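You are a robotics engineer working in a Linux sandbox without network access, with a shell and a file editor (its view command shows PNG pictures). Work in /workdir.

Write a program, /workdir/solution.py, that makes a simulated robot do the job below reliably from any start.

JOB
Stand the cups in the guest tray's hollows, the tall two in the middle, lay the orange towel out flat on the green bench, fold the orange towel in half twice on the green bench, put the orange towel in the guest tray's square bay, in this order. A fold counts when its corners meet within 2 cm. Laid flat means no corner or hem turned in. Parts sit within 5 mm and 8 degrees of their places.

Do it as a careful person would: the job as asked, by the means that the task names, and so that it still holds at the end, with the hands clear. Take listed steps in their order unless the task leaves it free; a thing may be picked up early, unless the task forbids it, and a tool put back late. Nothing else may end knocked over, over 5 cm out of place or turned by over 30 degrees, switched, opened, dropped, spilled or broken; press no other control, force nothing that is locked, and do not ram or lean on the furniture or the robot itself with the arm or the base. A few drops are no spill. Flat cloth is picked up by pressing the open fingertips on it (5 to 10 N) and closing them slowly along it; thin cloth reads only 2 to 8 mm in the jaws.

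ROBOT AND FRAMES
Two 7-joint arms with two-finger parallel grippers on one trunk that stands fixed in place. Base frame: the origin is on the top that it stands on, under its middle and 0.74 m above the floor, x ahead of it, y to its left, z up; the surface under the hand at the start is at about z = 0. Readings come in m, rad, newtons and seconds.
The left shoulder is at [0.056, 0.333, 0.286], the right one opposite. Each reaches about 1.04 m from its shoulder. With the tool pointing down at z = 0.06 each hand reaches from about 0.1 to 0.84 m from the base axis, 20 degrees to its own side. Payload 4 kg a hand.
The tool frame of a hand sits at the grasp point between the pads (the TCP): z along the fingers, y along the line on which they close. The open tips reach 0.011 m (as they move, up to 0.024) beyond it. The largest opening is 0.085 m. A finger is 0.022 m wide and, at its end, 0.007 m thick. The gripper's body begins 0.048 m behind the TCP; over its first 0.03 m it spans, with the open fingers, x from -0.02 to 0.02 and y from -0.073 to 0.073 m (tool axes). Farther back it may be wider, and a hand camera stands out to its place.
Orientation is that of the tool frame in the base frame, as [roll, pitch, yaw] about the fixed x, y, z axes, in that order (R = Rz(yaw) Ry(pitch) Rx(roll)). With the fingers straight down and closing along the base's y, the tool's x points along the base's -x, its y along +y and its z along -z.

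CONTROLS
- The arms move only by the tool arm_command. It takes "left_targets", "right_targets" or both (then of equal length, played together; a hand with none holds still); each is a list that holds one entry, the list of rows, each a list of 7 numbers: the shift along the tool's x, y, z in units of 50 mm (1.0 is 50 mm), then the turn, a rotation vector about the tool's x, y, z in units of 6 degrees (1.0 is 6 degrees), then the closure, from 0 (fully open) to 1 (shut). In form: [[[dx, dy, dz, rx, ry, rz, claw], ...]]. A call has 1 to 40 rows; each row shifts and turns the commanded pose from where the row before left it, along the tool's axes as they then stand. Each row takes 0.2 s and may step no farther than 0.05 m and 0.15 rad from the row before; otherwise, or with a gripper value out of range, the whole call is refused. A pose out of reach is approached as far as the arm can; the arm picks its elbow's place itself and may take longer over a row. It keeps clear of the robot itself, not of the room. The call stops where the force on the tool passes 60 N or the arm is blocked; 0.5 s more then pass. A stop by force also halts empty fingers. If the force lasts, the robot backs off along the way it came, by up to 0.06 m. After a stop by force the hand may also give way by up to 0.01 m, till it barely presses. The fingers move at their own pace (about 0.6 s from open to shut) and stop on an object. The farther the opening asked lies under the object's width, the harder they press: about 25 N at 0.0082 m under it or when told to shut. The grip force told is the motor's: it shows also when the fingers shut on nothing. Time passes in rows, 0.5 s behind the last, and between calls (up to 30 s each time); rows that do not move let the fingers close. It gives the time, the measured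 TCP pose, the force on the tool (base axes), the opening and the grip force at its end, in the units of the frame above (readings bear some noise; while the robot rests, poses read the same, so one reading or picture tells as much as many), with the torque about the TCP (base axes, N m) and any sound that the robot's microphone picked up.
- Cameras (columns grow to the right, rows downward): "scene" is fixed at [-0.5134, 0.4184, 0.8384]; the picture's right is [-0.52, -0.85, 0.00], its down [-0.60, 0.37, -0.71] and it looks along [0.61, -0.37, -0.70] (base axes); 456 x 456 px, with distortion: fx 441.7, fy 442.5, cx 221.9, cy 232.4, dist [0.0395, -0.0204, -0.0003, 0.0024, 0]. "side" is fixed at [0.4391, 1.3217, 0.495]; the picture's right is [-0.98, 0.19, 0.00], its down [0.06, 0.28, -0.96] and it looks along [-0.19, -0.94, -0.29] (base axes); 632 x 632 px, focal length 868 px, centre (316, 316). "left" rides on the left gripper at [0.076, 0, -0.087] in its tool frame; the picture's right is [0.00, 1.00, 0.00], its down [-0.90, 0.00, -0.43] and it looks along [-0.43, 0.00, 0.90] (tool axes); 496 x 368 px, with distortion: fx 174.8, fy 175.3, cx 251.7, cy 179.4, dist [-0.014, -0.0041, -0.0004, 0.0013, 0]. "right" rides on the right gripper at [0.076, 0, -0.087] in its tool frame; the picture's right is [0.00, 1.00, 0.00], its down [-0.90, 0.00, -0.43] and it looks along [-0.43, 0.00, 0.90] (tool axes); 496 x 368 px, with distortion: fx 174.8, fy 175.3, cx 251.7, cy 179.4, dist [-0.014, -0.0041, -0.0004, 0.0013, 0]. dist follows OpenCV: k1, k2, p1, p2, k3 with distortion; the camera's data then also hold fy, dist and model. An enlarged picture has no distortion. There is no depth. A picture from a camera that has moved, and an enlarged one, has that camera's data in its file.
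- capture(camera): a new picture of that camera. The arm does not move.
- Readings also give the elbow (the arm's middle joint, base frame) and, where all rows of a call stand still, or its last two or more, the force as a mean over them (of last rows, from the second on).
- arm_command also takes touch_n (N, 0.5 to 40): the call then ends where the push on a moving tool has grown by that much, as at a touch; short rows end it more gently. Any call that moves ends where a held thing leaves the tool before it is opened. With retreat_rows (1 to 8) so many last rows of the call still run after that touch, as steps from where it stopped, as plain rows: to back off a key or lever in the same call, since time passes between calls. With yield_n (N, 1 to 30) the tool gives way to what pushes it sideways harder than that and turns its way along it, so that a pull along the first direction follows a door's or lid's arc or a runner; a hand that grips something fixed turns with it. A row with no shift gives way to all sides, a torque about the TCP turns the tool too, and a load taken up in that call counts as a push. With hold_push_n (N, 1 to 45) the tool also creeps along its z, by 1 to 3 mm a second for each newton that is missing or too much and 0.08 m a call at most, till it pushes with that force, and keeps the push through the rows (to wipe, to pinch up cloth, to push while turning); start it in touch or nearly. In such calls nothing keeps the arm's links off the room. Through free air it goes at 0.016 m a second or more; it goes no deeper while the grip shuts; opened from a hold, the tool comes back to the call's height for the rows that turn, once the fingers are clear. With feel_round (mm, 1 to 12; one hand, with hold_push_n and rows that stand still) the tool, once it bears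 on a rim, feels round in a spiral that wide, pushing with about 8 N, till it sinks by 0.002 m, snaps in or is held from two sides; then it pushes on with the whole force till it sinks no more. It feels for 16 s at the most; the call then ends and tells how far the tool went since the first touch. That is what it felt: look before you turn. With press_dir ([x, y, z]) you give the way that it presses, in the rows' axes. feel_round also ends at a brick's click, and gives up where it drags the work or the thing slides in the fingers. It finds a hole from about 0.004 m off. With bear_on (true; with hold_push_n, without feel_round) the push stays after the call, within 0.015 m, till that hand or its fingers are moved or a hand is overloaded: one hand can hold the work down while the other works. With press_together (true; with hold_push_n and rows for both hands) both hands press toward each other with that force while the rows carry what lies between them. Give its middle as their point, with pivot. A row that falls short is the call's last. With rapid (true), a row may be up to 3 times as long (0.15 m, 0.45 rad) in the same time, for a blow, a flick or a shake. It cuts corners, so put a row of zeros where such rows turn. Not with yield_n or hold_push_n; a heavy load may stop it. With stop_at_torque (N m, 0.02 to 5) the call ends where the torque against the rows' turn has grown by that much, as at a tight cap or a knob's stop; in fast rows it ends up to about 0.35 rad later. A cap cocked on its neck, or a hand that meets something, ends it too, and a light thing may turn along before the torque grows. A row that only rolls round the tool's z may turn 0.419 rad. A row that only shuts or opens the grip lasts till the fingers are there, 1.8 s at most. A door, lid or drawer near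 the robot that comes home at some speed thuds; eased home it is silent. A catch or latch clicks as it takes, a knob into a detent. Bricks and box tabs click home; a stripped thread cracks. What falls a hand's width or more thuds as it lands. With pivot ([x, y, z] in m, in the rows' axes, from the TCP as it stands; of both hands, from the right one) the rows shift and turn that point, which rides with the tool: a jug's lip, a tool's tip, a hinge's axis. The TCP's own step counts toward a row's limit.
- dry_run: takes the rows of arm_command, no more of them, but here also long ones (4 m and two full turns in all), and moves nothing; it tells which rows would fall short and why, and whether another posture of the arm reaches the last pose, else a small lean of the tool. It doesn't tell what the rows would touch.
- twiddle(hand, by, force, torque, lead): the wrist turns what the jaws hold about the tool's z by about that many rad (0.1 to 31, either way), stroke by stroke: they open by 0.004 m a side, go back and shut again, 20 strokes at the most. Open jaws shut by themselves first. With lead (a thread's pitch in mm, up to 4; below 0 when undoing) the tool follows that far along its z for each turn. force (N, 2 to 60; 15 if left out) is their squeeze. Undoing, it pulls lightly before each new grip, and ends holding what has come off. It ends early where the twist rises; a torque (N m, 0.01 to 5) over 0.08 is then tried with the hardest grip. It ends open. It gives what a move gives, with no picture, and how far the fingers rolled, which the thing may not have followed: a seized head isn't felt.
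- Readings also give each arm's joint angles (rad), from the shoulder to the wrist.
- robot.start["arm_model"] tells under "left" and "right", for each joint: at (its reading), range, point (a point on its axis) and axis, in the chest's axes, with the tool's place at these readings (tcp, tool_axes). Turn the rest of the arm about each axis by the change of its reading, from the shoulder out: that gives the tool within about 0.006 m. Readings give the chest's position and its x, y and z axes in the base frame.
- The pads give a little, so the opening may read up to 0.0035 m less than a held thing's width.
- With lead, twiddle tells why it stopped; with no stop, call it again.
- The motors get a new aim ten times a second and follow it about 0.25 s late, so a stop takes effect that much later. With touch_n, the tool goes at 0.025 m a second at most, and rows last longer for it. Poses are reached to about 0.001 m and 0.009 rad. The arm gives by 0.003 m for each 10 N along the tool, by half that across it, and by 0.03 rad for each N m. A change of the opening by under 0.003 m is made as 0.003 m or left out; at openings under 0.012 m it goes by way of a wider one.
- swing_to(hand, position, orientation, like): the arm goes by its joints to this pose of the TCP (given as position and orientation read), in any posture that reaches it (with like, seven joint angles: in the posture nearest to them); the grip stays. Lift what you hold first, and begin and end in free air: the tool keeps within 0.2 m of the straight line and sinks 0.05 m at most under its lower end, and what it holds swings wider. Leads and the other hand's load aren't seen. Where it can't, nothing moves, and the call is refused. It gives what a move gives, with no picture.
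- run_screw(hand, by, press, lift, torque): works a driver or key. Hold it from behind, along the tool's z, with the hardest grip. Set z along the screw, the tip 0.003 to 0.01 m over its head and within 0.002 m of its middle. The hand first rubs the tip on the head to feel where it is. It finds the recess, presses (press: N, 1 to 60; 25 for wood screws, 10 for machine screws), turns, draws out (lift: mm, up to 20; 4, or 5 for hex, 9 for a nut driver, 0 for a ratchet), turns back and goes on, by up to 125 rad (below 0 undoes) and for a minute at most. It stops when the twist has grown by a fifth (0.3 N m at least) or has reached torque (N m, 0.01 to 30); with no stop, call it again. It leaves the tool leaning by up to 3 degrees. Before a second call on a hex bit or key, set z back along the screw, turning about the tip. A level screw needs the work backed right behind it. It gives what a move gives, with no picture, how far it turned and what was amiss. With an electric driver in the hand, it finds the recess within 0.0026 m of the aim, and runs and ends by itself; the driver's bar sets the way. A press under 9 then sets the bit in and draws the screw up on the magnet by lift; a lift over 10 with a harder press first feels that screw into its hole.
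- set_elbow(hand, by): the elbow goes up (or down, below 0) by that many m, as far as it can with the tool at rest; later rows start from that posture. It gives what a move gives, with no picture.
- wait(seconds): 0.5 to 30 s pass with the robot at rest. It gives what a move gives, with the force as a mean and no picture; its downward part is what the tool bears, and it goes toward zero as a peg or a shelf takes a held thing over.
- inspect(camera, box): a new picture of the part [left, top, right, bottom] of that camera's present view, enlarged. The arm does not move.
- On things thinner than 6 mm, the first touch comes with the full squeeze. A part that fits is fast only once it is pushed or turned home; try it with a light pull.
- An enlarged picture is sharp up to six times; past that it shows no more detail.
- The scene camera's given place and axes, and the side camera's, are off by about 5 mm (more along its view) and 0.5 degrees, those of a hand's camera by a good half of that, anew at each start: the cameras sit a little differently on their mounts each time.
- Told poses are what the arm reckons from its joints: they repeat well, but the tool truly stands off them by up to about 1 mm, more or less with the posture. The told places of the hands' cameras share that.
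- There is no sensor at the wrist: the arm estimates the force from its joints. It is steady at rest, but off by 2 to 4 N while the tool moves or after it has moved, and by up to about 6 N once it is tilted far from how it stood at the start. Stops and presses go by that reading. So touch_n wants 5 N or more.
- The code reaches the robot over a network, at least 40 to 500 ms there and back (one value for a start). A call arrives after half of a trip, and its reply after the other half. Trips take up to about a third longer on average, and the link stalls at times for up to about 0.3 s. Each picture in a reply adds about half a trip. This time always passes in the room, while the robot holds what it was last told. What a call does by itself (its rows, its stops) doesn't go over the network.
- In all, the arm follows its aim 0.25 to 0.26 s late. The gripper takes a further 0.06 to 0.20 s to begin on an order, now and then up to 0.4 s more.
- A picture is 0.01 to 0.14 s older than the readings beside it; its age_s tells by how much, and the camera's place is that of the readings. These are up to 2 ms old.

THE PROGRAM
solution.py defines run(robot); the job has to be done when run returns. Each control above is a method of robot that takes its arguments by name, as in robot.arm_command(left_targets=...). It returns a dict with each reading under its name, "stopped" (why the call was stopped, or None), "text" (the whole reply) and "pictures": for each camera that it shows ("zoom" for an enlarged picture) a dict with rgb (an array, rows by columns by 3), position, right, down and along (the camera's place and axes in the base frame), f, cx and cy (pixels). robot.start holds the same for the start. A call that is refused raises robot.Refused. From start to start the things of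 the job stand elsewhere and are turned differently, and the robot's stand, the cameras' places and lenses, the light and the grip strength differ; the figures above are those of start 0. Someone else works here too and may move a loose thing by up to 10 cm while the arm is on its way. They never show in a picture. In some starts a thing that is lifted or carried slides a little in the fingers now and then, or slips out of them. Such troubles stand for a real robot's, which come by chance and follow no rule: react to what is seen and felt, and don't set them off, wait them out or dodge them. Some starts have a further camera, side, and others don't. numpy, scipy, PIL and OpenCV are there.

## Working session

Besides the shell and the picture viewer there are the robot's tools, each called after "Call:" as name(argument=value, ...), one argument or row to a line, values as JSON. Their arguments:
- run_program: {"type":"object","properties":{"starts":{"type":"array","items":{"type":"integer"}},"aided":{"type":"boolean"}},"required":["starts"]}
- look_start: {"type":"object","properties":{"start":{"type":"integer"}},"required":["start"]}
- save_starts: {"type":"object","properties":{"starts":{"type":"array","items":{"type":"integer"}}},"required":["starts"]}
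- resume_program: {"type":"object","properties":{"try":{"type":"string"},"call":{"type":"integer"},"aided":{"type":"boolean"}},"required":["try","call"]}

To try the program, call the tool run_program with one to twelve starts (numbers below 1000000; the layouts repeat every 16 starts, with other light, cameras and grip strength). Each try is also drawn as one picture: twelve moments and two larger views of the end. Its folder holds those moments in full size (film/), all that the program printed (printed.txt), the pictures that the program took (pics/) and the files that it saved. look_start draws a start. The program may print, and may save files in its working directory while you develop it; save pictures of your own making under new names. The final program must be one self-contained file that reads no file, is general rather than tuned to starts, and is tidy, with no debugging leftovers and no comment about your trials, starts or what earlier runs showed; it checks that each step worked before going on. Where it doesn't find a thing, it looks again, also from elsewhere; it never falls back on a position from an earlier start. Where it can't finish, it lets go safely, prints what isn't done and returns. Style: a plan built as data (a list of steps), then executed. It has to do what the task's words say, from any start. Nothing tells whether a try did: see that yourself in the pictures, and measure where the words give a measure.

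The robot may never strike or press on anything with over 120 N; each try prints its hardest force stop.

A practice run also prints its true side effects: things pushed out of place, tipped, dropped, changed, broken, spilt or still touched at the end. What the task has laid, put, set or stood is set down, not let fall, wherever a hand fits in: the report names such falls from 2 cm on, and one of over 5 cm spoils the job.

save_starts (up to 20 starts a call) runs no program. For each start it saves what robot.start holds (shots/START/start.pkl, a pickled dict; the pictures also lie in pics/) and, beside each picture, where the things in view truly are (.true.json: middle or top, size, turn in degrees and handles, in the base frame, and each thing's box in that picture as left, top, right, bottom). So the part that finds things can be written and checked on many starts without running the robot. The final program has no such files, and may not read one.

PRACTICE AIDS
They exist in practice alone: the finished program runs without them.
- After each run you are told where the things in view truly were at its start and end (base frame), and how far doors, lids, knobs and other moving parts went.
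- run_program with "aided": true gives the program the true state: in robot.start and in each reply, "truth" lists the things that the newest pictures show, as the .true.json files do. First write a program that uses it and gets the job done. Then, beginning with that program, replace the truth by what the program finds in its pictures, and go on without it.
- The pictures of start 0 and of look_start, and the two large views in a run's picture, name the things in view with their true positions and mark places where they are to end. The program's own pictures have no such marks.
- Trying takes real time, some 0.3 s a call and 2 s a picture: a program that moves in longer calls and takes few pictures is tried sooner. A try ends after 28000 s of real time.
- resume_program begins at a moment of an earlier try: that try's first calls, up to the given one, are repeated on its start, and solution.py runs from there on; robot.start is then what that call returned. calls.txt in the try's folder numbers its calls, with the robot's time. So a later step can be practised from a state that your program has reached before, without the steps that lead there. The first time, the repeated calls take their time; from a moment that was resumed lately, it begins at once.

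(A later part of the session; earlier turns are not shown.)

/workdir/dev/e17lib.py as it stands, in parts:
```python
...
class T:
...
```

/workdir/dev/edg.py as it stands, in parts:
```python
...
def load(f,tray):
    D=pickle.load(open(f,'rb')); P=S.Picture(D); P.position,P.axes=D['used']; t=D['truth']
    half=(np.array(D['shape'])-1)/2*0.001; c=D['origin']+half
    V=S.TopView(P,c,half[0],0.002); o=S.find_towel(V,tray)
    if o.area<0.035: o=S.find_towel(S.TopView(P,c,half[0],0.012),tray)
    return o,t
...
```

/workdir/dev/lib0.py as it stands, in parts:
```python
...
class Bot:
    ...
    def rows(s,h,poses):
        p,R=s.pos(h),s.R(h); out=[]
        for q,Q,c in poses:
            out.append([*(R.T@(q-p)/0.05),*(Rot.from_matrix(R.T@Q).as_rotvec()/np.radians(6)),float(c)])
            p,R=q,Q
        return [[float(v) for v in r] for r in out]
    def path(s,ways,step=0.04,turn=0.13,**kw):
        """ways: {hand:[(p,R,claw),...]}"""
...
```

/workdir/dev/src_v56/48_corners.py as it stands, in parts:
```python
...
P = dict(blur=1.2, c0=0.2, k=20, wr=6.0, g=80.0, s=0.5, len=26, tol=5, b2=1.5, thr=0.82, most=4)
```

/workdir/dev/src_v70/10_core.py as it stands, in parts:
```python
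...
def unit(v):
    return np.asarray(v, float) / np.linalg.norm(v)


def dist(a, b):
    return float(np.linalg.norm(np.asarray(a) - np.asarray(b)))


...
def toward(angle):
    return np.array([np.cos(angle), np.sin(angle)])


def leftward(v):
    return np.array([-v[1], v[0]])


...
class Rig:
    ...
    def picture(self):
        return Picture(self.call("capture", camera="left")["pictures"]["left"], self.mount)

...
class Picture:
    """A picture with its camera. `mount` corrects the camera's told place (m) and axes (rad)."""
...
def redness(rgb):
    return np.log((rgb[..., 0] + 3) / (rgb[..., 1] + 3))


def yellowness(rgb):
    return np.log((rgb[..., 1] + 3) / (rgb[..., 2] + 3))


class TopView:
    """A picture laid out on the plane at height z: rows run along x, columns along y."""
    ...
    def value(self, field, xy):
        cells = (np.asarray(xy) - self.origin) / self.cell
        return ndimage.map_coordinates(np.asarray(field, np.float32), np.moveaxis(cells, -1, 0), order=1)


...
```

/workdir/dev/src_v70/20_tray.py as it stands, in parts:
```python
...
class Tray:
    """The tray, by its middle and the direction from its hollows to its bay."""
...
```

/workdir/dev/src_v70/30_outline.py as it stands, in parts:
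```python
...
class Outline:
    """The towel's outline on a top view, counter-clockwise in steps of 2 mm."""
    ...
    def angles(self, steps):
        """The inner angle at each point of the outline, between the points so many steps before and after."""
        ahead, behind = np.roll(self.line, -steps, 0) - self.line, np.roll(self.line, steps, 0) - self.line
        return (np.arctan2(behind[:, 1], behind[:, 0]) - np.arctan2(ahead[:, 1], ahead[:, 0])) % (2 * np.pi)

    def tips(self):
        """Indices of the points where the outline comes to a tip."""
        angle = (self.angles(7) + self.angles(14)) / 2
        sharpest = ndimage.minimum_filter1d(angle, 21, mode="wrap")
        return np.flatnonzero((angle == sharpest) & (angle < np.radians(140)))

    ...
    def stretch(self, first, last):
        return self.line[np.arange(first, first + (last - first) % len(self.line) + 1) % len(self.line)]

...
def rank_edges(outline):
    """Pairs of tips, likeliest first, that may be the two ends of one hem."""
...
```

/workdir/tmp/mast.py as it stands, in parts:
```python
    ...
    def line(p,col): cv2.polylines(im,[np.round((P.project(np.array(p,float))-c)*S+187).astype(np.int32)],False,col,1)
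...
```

```bash
cd /workdir; awk '/DONE bring the second/{f=1} f' runs/071_start249/log.txt | head -30 | cut -c1-200; python3 dev/vc.py 4 420 '071_start249/v*fold2.pkl' '071_start252/v*fold1.pkl' '071_start252/v*fold2.pkl' '071_start240/v*fold2.pkl' '071_start244/v*fold2.pkl' '071_start245/v*fold2.pkl'
```

```text
DONE bring the second fold's corners together
  t 369.4 arm | l [0.4001,0.3796,0.2523] F[-0.8,-0.8,1.9] w0.0851 g0.0 ez0.70 q[0.4,0.2,0.6,1.9,-0.1,1.1,-0.4] | r [0.3798,-0.4793,0.2302] F[0.5,0.9,1.2] w0.0851 g0.2 ez0.70 q[0.1,0.2,0.6,1.9,-0.1,1.1
FIT 0.0003 0.0006 [119] True
  t 373.0 arm | l [0.4222,-0.0034,0.1326] F[0.4,0.0,0.2] w0.035 g0.1 ez0.63 q[0.9,0.6,0.3,1.7,-0.3,0.9,-0.5] | r [0.3797,-0.4795,0.2302] F[0.8,1.0,1.1] w0.0851 g0.1 ez0.70 q[0.1,0.2,0.6,1.9,-0.1,1.1,0
  t 374.6 arm | l [0.424,-0.0036,0.0249] F[-2.2,-0.4,6.7] w0.0353 g0.8 ez0.58 q[0.9,0.8,0.2,1.7,-0.4,0.6,-0.4] | r [0.3798,-0.4794,0.2302] F[0.9,1.0,0.9] w0.0851 g0.1 ez0.70 q[0.1,0.2,0.6,1.9,-0.1,1.1
TOUCH 0.0 0.0571 0.0666 [-2.2, -0.4, 6.7]
  t 378.0 arm | l [0.4238,-0.02,0.0313] F[-0.1,-0.7,-0.8] w0.0015 g8.1 ez0.59 q[0.8,0.8,0.2,1.7,-0.4,0.6,-0.4] | r [0.3798,-0.4794,0.2302] F[0.6,1.1,1.1] w0.0851 g0.1 ez0.70 q[0.1,0.2,0.6,1.9,-0.1,1.1
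HELD [0.0015]
GAPS pinched along [-125, -143, -145, -147] across [-476, -468, -472, -468] 0.25 0.023 z [11, 1, 3, 7]
  t 380.4 arm | l [0.4232,-0.0038,0.1058] F[0.9,0.4,0.2] w0.0357 g0.1 ez0.62 q[0.9,0.7,0.3,1.6,-0.3,0.9,-0.5] | r [0.3798,-0.4794,0.2301] F[1.0,1.0,1.4] w0.0851 g0.0 ez0.70 q[0.1,0.2,0.6,1.9,-0.1,1.1,
TOWEL released [[0.477, -0.124, 0.008], [0.465, -0.148, 0.001], [0.469, -0.15, 0.002], [0.465, -0.153, 0.007]] 0.27 0.023
  t 383.9 arm | l [0.4011,0.3802,0.2517] F[0.5,-0.6,0.6] w0.0851 g0.1 ez0.70 q[0.5,0.2,0.7,1.9,-0.1,1.1,-0.6] | r [0.3799,-0.4792,0.2302] F[1.0,0.9,1.1] w0.0851 g0.0 ez0.70 q[0.1,0.2,0.6,1.9,-0.1,1.1,
FIT 0.0003 0.0005 [120] True
  t 392.0 arm | l [0.4162,-0.0706,0.3402] F[-0.2,-0.7,1.9] w0.0851 g0.1 ez0.64 q[0.7,0.6,-0.2,1.0,0.1,1.6,2.4] | r [0.3798,-0.4795,0.2302] F[1.0,0.6,1.3] w0.0851 g0.0 ez0.70 q[0.1,0.2,0.6,1.9,-0.1,1.1
TOWEL fold2 [[0.477, -0.124, 0.008], [0.465, -0.148, 0.001], [0.469, -0.15, 0.002], [0.465, -0.153, 0.007]] 0.27 0.023
GAPS 2 along [-124, -148, -150, -153] across [-477, -465, -469, -465] 0.27 0.023 z [8, 1, 2, 7]
SIZE [137, 146, 142, 131] [1, 11, 2, 1]
  t 399.2 arm | l [0.424,-0.0137,0.1324] F[-0.4,-0.1,1.4] w0.0353 g0.0 ez0.62 q[1.0,0.6,0.5,1.6,-0.4,0.9,-0.4] | r [0.3798,-0.4794,0.2301] F[1.1,0.8,1.1] w0.0851 g0.1 ez0.70 q[0.1,0.2,0.6,1.9,-0.1,1.1
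  t 400.8 arm | l [0.4236,-0.014,0.0251] F[-1.9,-0.3,6.3] w0.0357 g0.4 ez0.58 q[1.0,0.8,0.4,1.7,-0.5,0.7,-0.3] | r [0.3798,-0.4794,0.2302] F[1.3,0.9,1.1] w0.0851 g0.1 ez0.70 q[0.1,0.2,0.6,1.9,-0.1,1.1
TOUCH 0.0002 0.0571 0.0606 [-1.9, -0.3, 6.3]
  t 404.7 arm | l [0.424,-0.0302,0.0307] F[-1.4,0.0,0.7] w0.0019 g28.7 ez0.58 q[1.0,0.8,0.4,1.7,-0.5,0.7,-0.3] | r [0.3798,-0.4794,0.2302] F[1.0,0.7,1.1] w0.0851 g0.1 ez0.70 q[0.1,0.2,0.6,1.9,-0.1,1.1
HELD [0.0019]
GAPS pinched along [-136, -160, -162, -165] across [-478, -465, -468, -464] 0.26 0.023 z [10, 1, 3, 7]
  t 413.2 arm | l [0.4211,0.4479,0.0598] F[1.1,-0.7,0.4] w0.0399 g0.1 ez0.64 q[-0.1,0.6,0.4,2.1,-0.4,0.6,0.7] | r [0.3798,-0.4794,0.2302] F[1.3,0.7,1.0] w0.0851 g0.0 ez0.70 q[0.1,0.2,0.6,1.9,-0.1,1.1,
  t 414.6 arm | l [0.421,0.4482,0.1187] F[-0.6,0.2,1.0] w0.0399 g0.1 ez0.66 q[0.0,0.4,0.4,2.0,-0.3,0.7,0.6] | r [0.3798,-0.4794,0.2302] F[1.1,0.8,1.0] w0.0851 g0.0 ez0.70 q[0.1,0.2,0.6,1.9,-0.1,1.1,0.
  t 416.6 arm | l [0.4012,0.3796,0.2517] F[0.1,-0.9,-0.7] w0.0851 g0.0 ez0.70 q[0.2,0.2,0.4,1.9,-0.1,1.1,0.4] | r [0.3798,-0.4795,0.2301] F[1.4,1.0,1.3] w0.0851 g0.0 ez0.70 q[0.1,0.2,0.6,1.9,-0.1,1.1,
FIT 0.0002 0.0006 [117] True
  t 421.8 arm | l [0.4218,0.38,0.3413] F[-0.7,0.7,-0.3] w0.0851 g0.0 ez0.70 q[0.0,0.1,0.2,1.6,-0.0,1.4,2.5] | r [0.3798,-0.4794,0.2302] F[1.1,0.8,1.2] w0.0851 g0.0 ez0.70 q[0.1,0.2,0.6,1.9,-0.1,1.1,0.
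TOWEL bay [[0.486, 0.338, 0.013], [0.471, 0.302, 0.007], [0.473, 0.3, 0.008], [0.468, 0.298, 0.012]] 0.28 0.024
GAPS bay along [338, 302, 300, 298] across [-486, -471, -473, -468] 0.28 0.024 z [13, 7, 8, 12]
```

View /workdir/tmp/m.png

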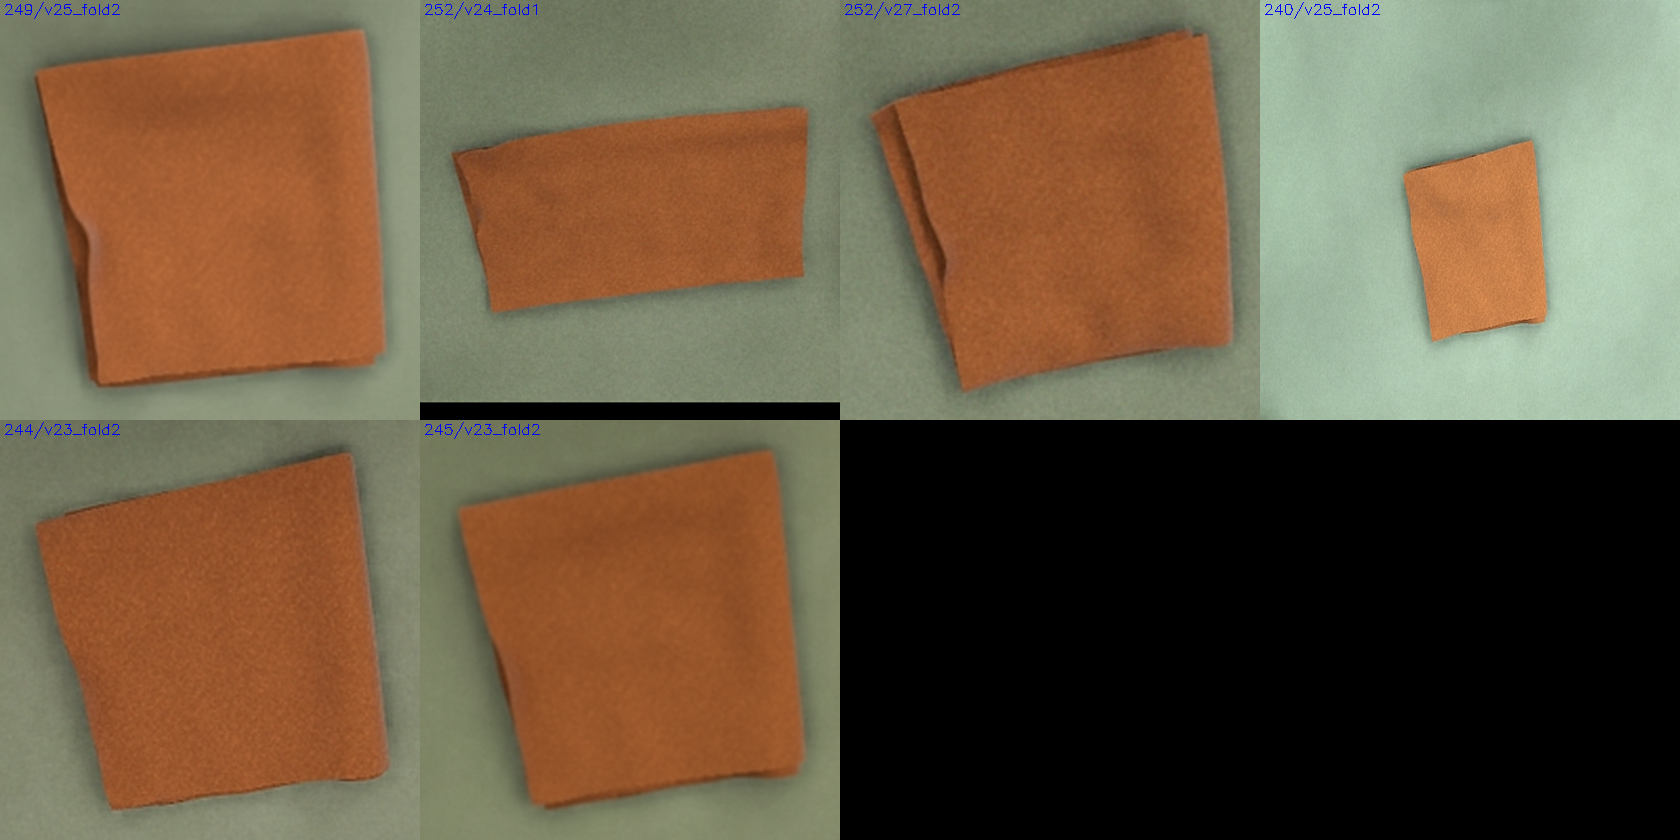

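```bash
cd /workdir; python3 - <<'E'
import glob,re,ast,numpy as np
for r in ('063','064','066','067','068','069','070','071'):
  out=[]
  for d in sorted(glob.glob(f'runs/{r}_start*'),key=lambda d:int(d.split('start')[1])):
    try: L=open(d+'/log.txt').read().split('\n')
    except: continue
    prev=None
    for i,l in enumerate(L):
        m=re.match(r'GAPS (\S+) along (\[.*?\]) across (\[.*?\]) (\S+) (\S+) z (\[.*?\])',l)
        if m and m[1]=='2': prev=np.array([ast.literal_eval(m[k]) for k in (2,3,6)]).T
        if l.startswith('HELD') and prev is not None and L[i-1].startswith('  t'):
            g=re.search(r'\| l .*? w([\d.]+) g([\d.]+)',L[i-1]); m=re.match(r'GAPS (\S+) along (\[.*?\]) across (\[.*?\]) (\S+) (\S+) z (\[.*?\])',L[i+1])
            if m:
                C=np.array([ast.literal_eval(m[k]) for k in (2,3,6)]).T; D=(C-prev)[:,0]; lo=np.argmin(prev[:,2])
                out.append(f"{d.split('start')[1]}:w{1000*float(g[1]):.1f}g{float(g[2]):.0f} low{D[lo]} top+{(D-D[lo]).max()}")
            break
  print(r,' | '.join(out))
E
grep -n "^[0-9]" runs/071_start249/calls.txt | awk '$2>372 && $2<382' | cut -c1-300; grep -n "def carry_to_bay" -A6 dev/src_v63/50_fold.py dev/src_v68/50_fold.py | cut -c1-200
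```

```text
063 76:w4.4g24 low-2 top+4 | 77:w3.2g44 low-5 top+4 | 78:w3.1g9 low-8 top+8 | 79:w6.0g33 low-5 top+6 | 80:w3.1g28 low-10 top+9 | 81:w4.8g15 low-1 top+0 | 83:w3.4g21 low-4 top+5 | 84:w3.6g16 low-7 top+6 | 87:w3.5g27 low-1 top+1
064 
066 
067 
068 29:w10.0g23 low-11 top+1 | 30:w3.6g12 low-4 top+5 | 31:w4.1g21 low-6 top+1 | 32:w3.6g22 low-3 top+5 | 92:w4.5g7 low-1 top+0 | 93:w3.2g35 low-3 top+6 | 94:w4.0g12 low-7 top+5 | 95:w3.6g35 low-7 top+7 | 97:w4.8g8 low-10 top+1 | 98:w3.2g21 low-10 top+10 | 99:w4.0g8 low-5 top+0
069 209:w9.9g23 low-8 top+1 | 211:w9.1g27 low-5 top+0 | 212:w3.1g24 low-9 top+7 | 213:w7.2g28 low-4 top+6 | 214:w3.5g6 low-6 top+8 | 216:w3.7g7 low-8 top+8 | 217:w6.1g6 low-4 top+6 | 218:w3.9g36 low2 top+0 | 219:w4.0g9 low-11 top+7
070 224:w10.5g18 low-9 top+4 | 227:w4.4g27 low0 top+10 | 228:w3.2g38 low-8 top+8 | 229:w3.7g30 low-7 top+10 | 230:w4.0g43 low-6 top+0 | 231:w4.1g33 low-3 top+0 | 232:w10.5g18 low-7 top+3 | 233:w5.3g19 low-1 top+4 | 234:w3.9g41 low-4 top+1 | 235:w4.1g44 low-6 top+2 | 237:w3.2g23 low-8 top+10 | 238:w4.5g27 low-6 top+1
071 240:w4.5g25 low-5 top+15 | 244:w6.0g9 low-8 top+2 | 245:w3.9g30 low-5 top+0 | 246:w4.0g43 low-4 top+0 | 249:w1.5g8 low-6 top+17 | 251:w4.5g20 low-4 top+0 | 252:w2.4g4 low-9 top+5 | 253:w4.4g8 low-3 top+0 | 254:w3.6g31 low-3 top+0 | 255:w4.2g33 low-5 top+2
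155:155 373.0 s arm_command
156:156 374.6 s arm_command
157:157 378.0 s arm_command
158:158 380.4 s arm_command
dev/src_v63/50_fold.py:156:def carry_to_bay(job):
dev/src_v63/50_fold.py-157-    """Take the packet by its fold and draw it over the tray's rim into the bay."""
dev/src_v63/50_fold.py-158-    rig, bite, aside = job.rig, (0.029, 0.04)[KK % 2], job.laid.onward * 0.025
dev/src_v63/50_fold.py-159-    way = max(TRAY_SIDES @ job.tray.axes, key=lambda side: side @ LEFT)
dev/src_v63/50_fold.py-160-    a, b, c, d = from_side(job.towel.quad, way)
dev/src_v63/50_fold.py-161-    sweep = Sweep((a + b) / 2 + aside * unit(b - a), leftward(unit(b - a)), bite, (2, 1)[KK % 2] * LAYER)
dev/src_v63/50_fold.py-162-    lifted = Pose(sweep.pin + 0.02 * way, 0.015, sweep.start.heading, 0.0)
--
dev/src_v68/50_fold.py:177:def carry_to_bay(job):
dev/src_v68/50_fold.py-178-    """Take the packet by its fold and draw it over the tray's rim into the bay."""
dev/src_v68/50_fold.py-179-    rig, bite, aside = job.rig, (0.029, 0.04)[KK % 2], job.laid.onward * 0.025
dev/src_v68/50_fold.py-180-    way = max(TRAY_SIDES @ job.tray.axes, key=lambda side: side @ LEFT)
dev/src_v68/50_fold.py-181-    a, b, c, d = from_side(job.towel.quad, way)
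dev/src_v68/50_fold.py-182-    sweep = Sweep((a + b) / 2 + aside * unit(b - a), leftward(unit(b - a)), bite, (2, 1)[KK % 2] * LAYER)
dev/src_v68/50_fold.py-183-    lifted = Pose(sweep.pin + 0.02 * way, 0.015, sweep.start.heading, 0.0)
```

```bash
cd /workdir; cat > dev/first.py <<'E'
import glob,re,pickle,sys,numpy as np,cv2,ast
sys.path.insert(0,'/workdir'); import solution as S
ims=[]; last={}
for d in sorted(glob.glob('/workdir/runs/0[67]*_start*')):
    if glob.glob(d+'/v*_plan.pkl'): last[int(d.split('start')[1])%16]=d
for lay,d in sorted(last.items()):
    L=[l for l in open(d+'/log.txt')]; f=sorted(glob.glob(d+'/v*_plan.pkl'),key=lambda f:int(re.search(r'/v(\d+)_',f)[1]))[0]
    D=pickle.load(open(f,'rb')); P=S.Picture(D); P.position,P.axes=D['used']; t=D['truth']
    e=next(l for l in L if l.startswith('EDGE')); G=re.findall(r'xy=array\(\[(.*?)\]\), z=0.0, heading=(?:np.float64\()?([-\d.e]+)',e); h=next(l for l in L if l.startswith('HELD')); a=[l for l in L if l.startswith('AREA')]
    Z=S.TopView(P,np.array(t['centre'][:2]),0.14,0.012,0.0007); im=np.ascontiguousarray(np.clip(Z.rgb*1.15,0,255).astype(np.uint8)[...,::-1]); px=lambda p:tuple(int(v) for v in ((np.array(p[:2])-Z.origin)/Z.cell)[::-1])
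    for c in t['own_corners']: cv2.circle(im,px(c),3,(255,0,0),-1)
    for xy,hd in G:
        xy=np.array([float(v) for v in xy.split(',')]); u=S.toward(float(hd)); v=S.leftward(u)
        for s in(1,-1): cv2.line(im,px(xy+s*0.0195*v-0.011*u),px(xy+s*0.0195*v+0.011*u),(255,255,255),2)
    cv2.putText(im,f"L{lay} {d.split('start')[1]} {h[5:-1]} ->{float(a[1].split()[1])/0.0756:.2f}",(2,14),0,0.5,(255,255,255),1); ims.append(im)
n=4; ims+=[ims[0]*0]*(-len(ims)%n); cv2.imwrite('/workdir/tmp/m.png',np.vstack([np.hstack(ims[i:i+n]) for i in range(0,len(ims),n)]))
E
python3 dev/first.py
```

```text
(no output)
```

View /workdir/tmp/m.png

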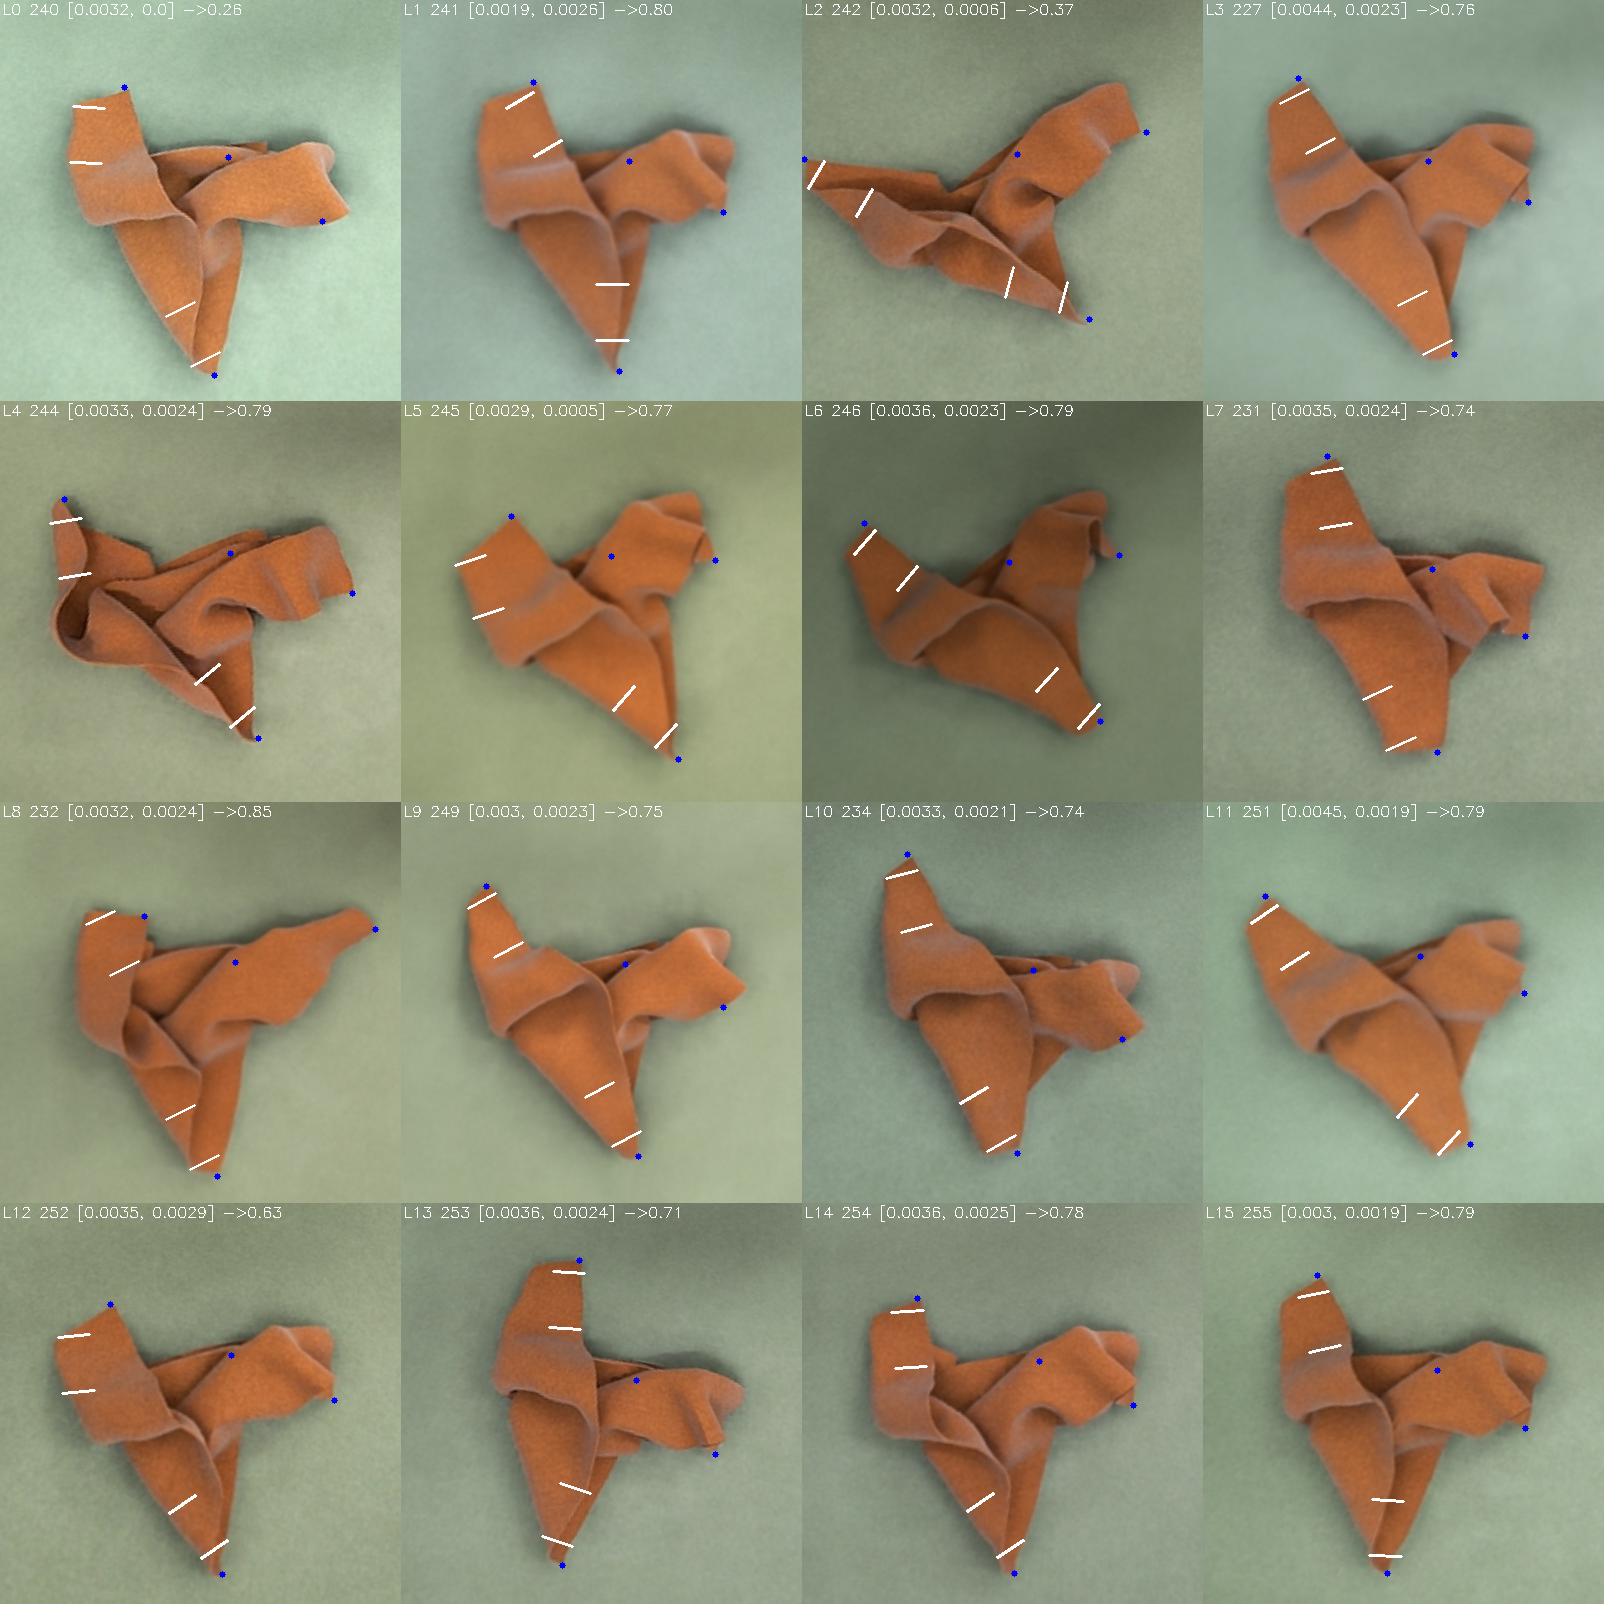

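```bash
cd /workdir; nproc; cat > dev/ds.py <<'E'
import glob,re,pickle,sys,numpy as np,cv2
sys.path.insert(0,'/workdir'); sys.path.insert(0,'/workdir/dev'); import solution as S; from edg import load
from multiprocessing import Pool
def one(a):
    f,n=a
    try:
        k=int(f.split('start')[1].split('/')[0])%16; tray=S.Tray(np.array({6:(0.37,0.23),9:(0.37,0.38),11:(0.42,0.28)}.get(k,(0.42,0.23))),0.0)
        o,t=load(f,tray)
        if not t or not o: return None
        v=o.view
        return dict(f=f,n=n,lay=k,mask=o.mask,rgb=np.uint8(np.clip(v.rgb,0,255)),origin=v.origin,bench=v.bench,C=np.array(t['own_corners']),open=t['lies_open'],cam=v.picture.position)
    except Exception as e: return None
fs=[]
for d in sorted(glob.glob('/workdir/runs/0[3-7]*_start*')):
    fs+=[(f,n) for n,f in enumerate(sorted(glob.glob(d+'/v*_s.pkl'),key=lambda f:int(re.search(r'/v(\d+)_',f)[1])))]
print(len(fs))
with Pool(4) as p: R=[r for r in p.map(one,fs,8) if r]
pickle.dump(R,open('/workdir/tmp/ds.pkl','wb')); print(len(R),np.histogram([r['open'] for r in R],[0,.3,.5,.7,.9,1.1])[0])
E
time python3 dev/ds.py
```

```text
2
777
777 [192  52  49 205 279]
real	0m22.682s
user	0m38.653s
sys	0m4.936s
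```

```bash
cd /workdir; cat > dev/tipf.py <<'E'
import pickle,sys,numpy as np,cv2
sys.path.insert(0,'/workdir'); import solution as S
from scipy import ndimage
class V(S.TopView):
    def __init__(s,r):
        s.cell=0.001; s.origin=r['origin']; s.rgb=np.float32(r['rgb']); s.grid=s.origin+0.001*np.stack(np.indices(r['mask'].shape),-1); s.seen=np.ones(r['mask'].shape,bool); s.bench=r['bench']
        sm=cv2.GaussianBlur(s.rgb,(0,0),0.8); s.red=S.redness(sm)-S.redness(s.bench); s.yellow=S.yellowness(sm)-S.yellowness(s.bench)
def outlines():
    for r in pickle.load(open('/workdir/tmp/ds.pkl','rb')):
        if r['open']<0.97:
            o=S.Outline(V(r),r['mask']); yield r,o
def feats(o,i):
    v=o.view; n=len(o.line); A=[np.degrees(o.angles(k)[np.arange(i-2,i+3)%n].min()) for k in (3,5,7,10,14)]
    idx=np.arange(i-8,i+9)%n; T=np.roll(o.line,-2,0)[idx]-np.roll(o.line,2,0)[idx]; N=np.stack([-T[:,1],T[:,0]],1); N/=np.linalg.norm(N,axis=1)[:,None]
    light=np.log(v.rgb.sum(-1)+10); ref=np.median(v.red[o.mask]); lref=np.median(light[o.mask])
    g=lambda f,d:v.value(f,o.line[idx]+d*N)
    sh=(g(light,-0.004)-g(light,-0.025)); sh2=(g(light,-0.010)-g(light,-0.025))
    return A+[np.mean(ref-g(v.red,0.004)),np.mean(ref-g(v.red,0.007)),np.mean(g(light,0.004)-lref),np.mean(sh),np.mean(sh2)]
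if __name__=='__main__':
    X=[];Y=[];M=[]
    for r,o in outlines():
        for i in o.tips():
            d=np.linalg.norm(r['C'][:,:2]-o.line[i],axis=1).min(); X.append(feats(o,i)); Y.append(d); M.append((r['n'],r['open'],r['lay']))
    pickle.dump((np.array(X),np.array(Y),np.array(M)),open('/workdir/tmp/tf.pkl','wb'))
    X,Y,M=map(np.array,(X,Y,M))
    for name,sel in (('first',M[:,0]==0),('later heap',(M[:,0]>0)&(M[:,1]<0.65)),('open',M[:,1]>=0.65)):
        p,q=sel&(Y<0.012),sel&(Y>0.02); print(name,p.sum(),q.sum())
        for k,nm in enumerate('a3 a5 a7 a10 a14 sheen4 sheen7 light sh4 sh10'.split()):
            print('  ',nm,np.round(np.percentile(X[p,k],[10,50,90]),2),np.round(np.percentile(X[q,k],[10,50,90]),2),'auc',round(np.mean(X[p,k][:,None]<X[q,k]),2))
E
time python3 dev/tipf.py
```

```text
first 458 372
   a3 [ 82.03 112.51 125.89] [128.91 138.72 155.78] auc 0.97
   a5 [ 65.19 101.52 116.97] [116.89 126.27 144.62] auc 0.96
   a7 [ 60.09  97.57 108.63] [106.18 119.2  137.54] auc 0.94
   a10 [ 55.96  94.4  108.23] [ 93.67 114.62 130.17] auc 0.83
   a14 [ 56.11  92.76 113.31] [ 89.96 111.49 132.26] auc 0.77
   sheen4 [-0.03  0.02  0.09] [-0.01  0.05  0.14] auc 0.72
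   sheen7 [-0.04 -0.    0.09] [-0.03  0.02  0.13] auc 0.7
   light [-0.08 -0.    0.09] [-0.04  0.04  0.16] auc 0.67
   sh4 [-0.2  -0.11 -0.05] [-0.25 -0.17 -0.11] auc 0.25
   sh10 [-0.09 -0.04  0.  ] [-0.12 -0.06 -0.03] auc 0.33
later heap 249 258
   a3 [103.71 114.99 129.06] [119.56 139.47 153.12] auc 0.9
   a5 [ 88.57 104.72 115.55] [110.2  128.76 143.92] auc 0.91
   a7 [ 73.65 100.   110.82] [105.21 124.46 138.24] auc 0.91
   a10 [ 63.84  97.33 111.78] [101.34 122.52 134.69] auc 0.88
   a14 [ 61.16  94.27 115.51] [ 99.38 122.44 135.35] auc 0.86
   sheen4 [-0.01  0.02  0.07] [-0.01  0.03  0.1 ] auc 0.6
   sheen7 [-0.02  0.01  0.05] [-0.02  0.01  0.07] auc 0.53
   light [-0.14 -0.02  0.09] [-0.16 -0.01  0.08] auc 0.52
   sh4 [-0.17 -0.08 -0.01] [-0.22 -0.15 -0.08] auc 0.25
   sh10 [-0.06 -0.02  0.02] [-0.1  -0.04 -0.01] auc 0.28
open 892 373
   a3 [104.07 113.66 125.26] [113.08 129.05 149.55] auc 0.83
   a5 [ 96.66 104.51 114.61] [100.97 118.67 140.02] auc 0.8
   a7 [ 91.52 101.39 109.54] [ 96.05 114.5  137.24] auc 0.78
   a10 [ 88.15  99.72 108.11] [ 92.4  111.12 135.88] auc 0.75
   a14 [ 86.97  97.67 104.92] [ 91.16 108.34 136.67] auc 0.72
   sheen4 [-0.01  0.    0.05] [-0.01  0.03  0.08] auc 0.71
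   sheen7 [-0.01 -0.    0.03] [-0.02  0.01  0.04] auc 0.58
   light [-0.11 -0.04  0.04] [-0.16  0.    0.05] auc 0.6
   sh4 [-0.12 -0.03  0.01] [-0.18 -0.12 -0.07] auc 0.15
   sh10 [-0.04  0.    0.04] [-0.07 -0.04 -0.01] auc 0.14
real	0m14.262s
user	0m14.148s
sys	0m0.397s
```

```bash
cd /workdir; cat > dev/edf.py <<'E'
import pickle,sys,numpy as np
sys.path.insert(0,'/workdir'); sys.path.insert(0,'/workdir/dev'); import solution as S; from tipf import *
from itertools import permutations
D=[]
for r,o in outlines():
    tips=o.tips(); F={i:feats(o,i) for i in tips}; near={i:np.linalg.norm(r['C'][:,:2]-o.line[i],axis=1) for i in tips}; rows=[]
    for c,a,b in S.rank_edges(o):
        A,B=o.line[a],o.line[b]; bt=o.stretch(a,b); inw=(bt-A)@S.leftward(S.unit(B-A)); span=S.dist(A,B)
        ia,ib=near[a].argmin(),near[b].argmin(); ok=(ia-ib)%2==1 and max(near[a].min(),near[b].min())<0.016
        rows.append(dict(c=c,ok=ok,fa=F[a],fb=F[b],out=np.maximum(-inw,0).mean(),inn=np.maximum(inw,0).mean(),span=span,ratio=0.002*len(bt)/span,ids=(ia,ib),d=(near[a].min(),near[b].min())))
    if rows: D.append(dict(f=r['f'],n=r['n'],open=r['open'],lay=r['lay'],rows=rows))
pickle.dump(D,open('/workdir/tmp/ef.pkl','wb'))
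E
python3 dev/edf.py; cat > dev/edfit.py <<'E'
import pickle,numpy as np
from scipy.optimize import minimize
D=pickle.load(open('/workdir/tmp/ef.pkl','rb'))
groups={'first':[d for d in D if d['n']==0],'heap':[d for d in D if d['n']>0 and d['open']<0.65],'open':[d for d in D if d['n']>0 and d['open']>=0.65]}
def ev(cost,name=''):
    print(name,*[f"{g}: {sum(min(d['rows'],key=cost)['ok'] for d in G)}/{sum(any(r['ok'] for r in d['rows']) for d in G)}/{len(G)}" for g,G in groups.items()])
ev(lambda r:r['c'],'now')
def X(r):
    fa,fb=r['fa'],r['fb']; h=lambda k,t:sum(max(np.radians(f[k]-t),0) for f in(fa,fb))
    return np.array([r['out'],r['inn'],max(0.275-r['span'],0),max(r['span']-0.283,0),h(4,95),h(0,120),h(1,108),-fa[8]-fb[8],fa[5]+fb[5]])
names='out inn short long a14 a3 a5 sh4 sheen'.split()
for use in ([0,1,2,3,4,5,6,7,8],[0,1,2,3,6],[0,1,2,3,5],[0,1,2,3,6,7],[0,1,2,3,4,6]):
    T=[(np.array([X(r)[use] for r in d['rows']]),np.array([r['ok'] for r in d['rows']])) for d in D if any(r['ok'] for r in d['rows'])]
    sd=np.vstack([t[0] for t in T]).std(0)+1e-6
    def nll(w):
        s=0
        for x,y in T: z=-(x/sd)@w; z=np.exp(z-z.max()); s-=np.log(z[y].sum()/z.sum()+1e-9)
        return s+0.3*w@w
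    w=minimize(nll,np.ones(len(use))).x/sd; print(dict(zip([names[u] for u in use],np.round(w,1))))
    ev(lambda r:X(r)[use]@w)
for k in (0.03,0.06,0.1,0.2):
    ev(lambda r:r['c']+k*X(r)[6],f'now+{k}a5'); ev(lambda r:r['c']+k*X(r)[5],f'now+{k}a3')
E
python3 dev/edfit.py
```

```text
now first: 98/157/167 heap: 45/65/114 open: 280/306/311
{'out': np.float64(17.0), 'inn': np.float64(637.4), 'short': np.float64(16.1), 'long': np.float64(131.1), 'a14': np.float64(3.0), 'a3': np.float64(-0.7), 'a5': np.float64(6.8), 'sh4': np.float64(12.0), 'sheen': np.float64(14.3)}
 first: 153/157/167 heap: 51/65/114 open: 298/306/311
{'out': np.float64(28.8), 'inn': np.float64(552.7), 'short': np.float64(43.8), 'long': np.float64(130.8), 'a5': np.float64(9.1)}
 first: 139/157/167 heap: 49/65/114 open: 285/306/311
{'out': np.float64(26.8), 'inn': np.float64(563.6), 'short': np.float64(45.2), 'long': np.float64(135.7), 'a3': np.float64(9.4)}
 first: 141/157/167 heap: 48/65/114 open: 281/306/311
{'out': np.float64(26.6), 'inn': np.float64(608.1), 'short': np.float64(23.2), 'long': np.float64(135.4), 'a5': np.float64(7.7), 'sh4': np.float64(14.5)}
 first: 149/157/167 heap: 53/65/114 open: 297/306/311
{'out': np.float64(22.3), 'inn': np.float64(513.6), 'short': np.float64(39.7), 'long': np.float64(134.0), 'a14': np.float64(2.5), 'a5': np.float64(7.0)}
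 first: 132/157/167 heap: 49/65/114 open: 278/306/311
now+0.03a5 first: 127/157/167 heap: 48/65/114 open: 283/306/311
now+0.03a3 first: 129/157/167 heap: 49/65/114 open: 284/306/311
now+0.06a5 first: 128/157/167 heap: 50/65/114 open: 284/306/311
now+0.06a3 first: 129/157/167 heap: 50/65/114 open: 285/306/311
now+0.1a5 first: 131/157/167 heap: 50/65/114 open: 284/306/311
now+0.1a3 first: 130/157/167 heap: 48/65/114 open: 284/306/311
now+0.2a5 first: 127/157/167 heap: 50/65/114 open: 278/306/311
now+0.2a3 first: 125/157/167 heap: 48/65/114 open: 283/306/311
```

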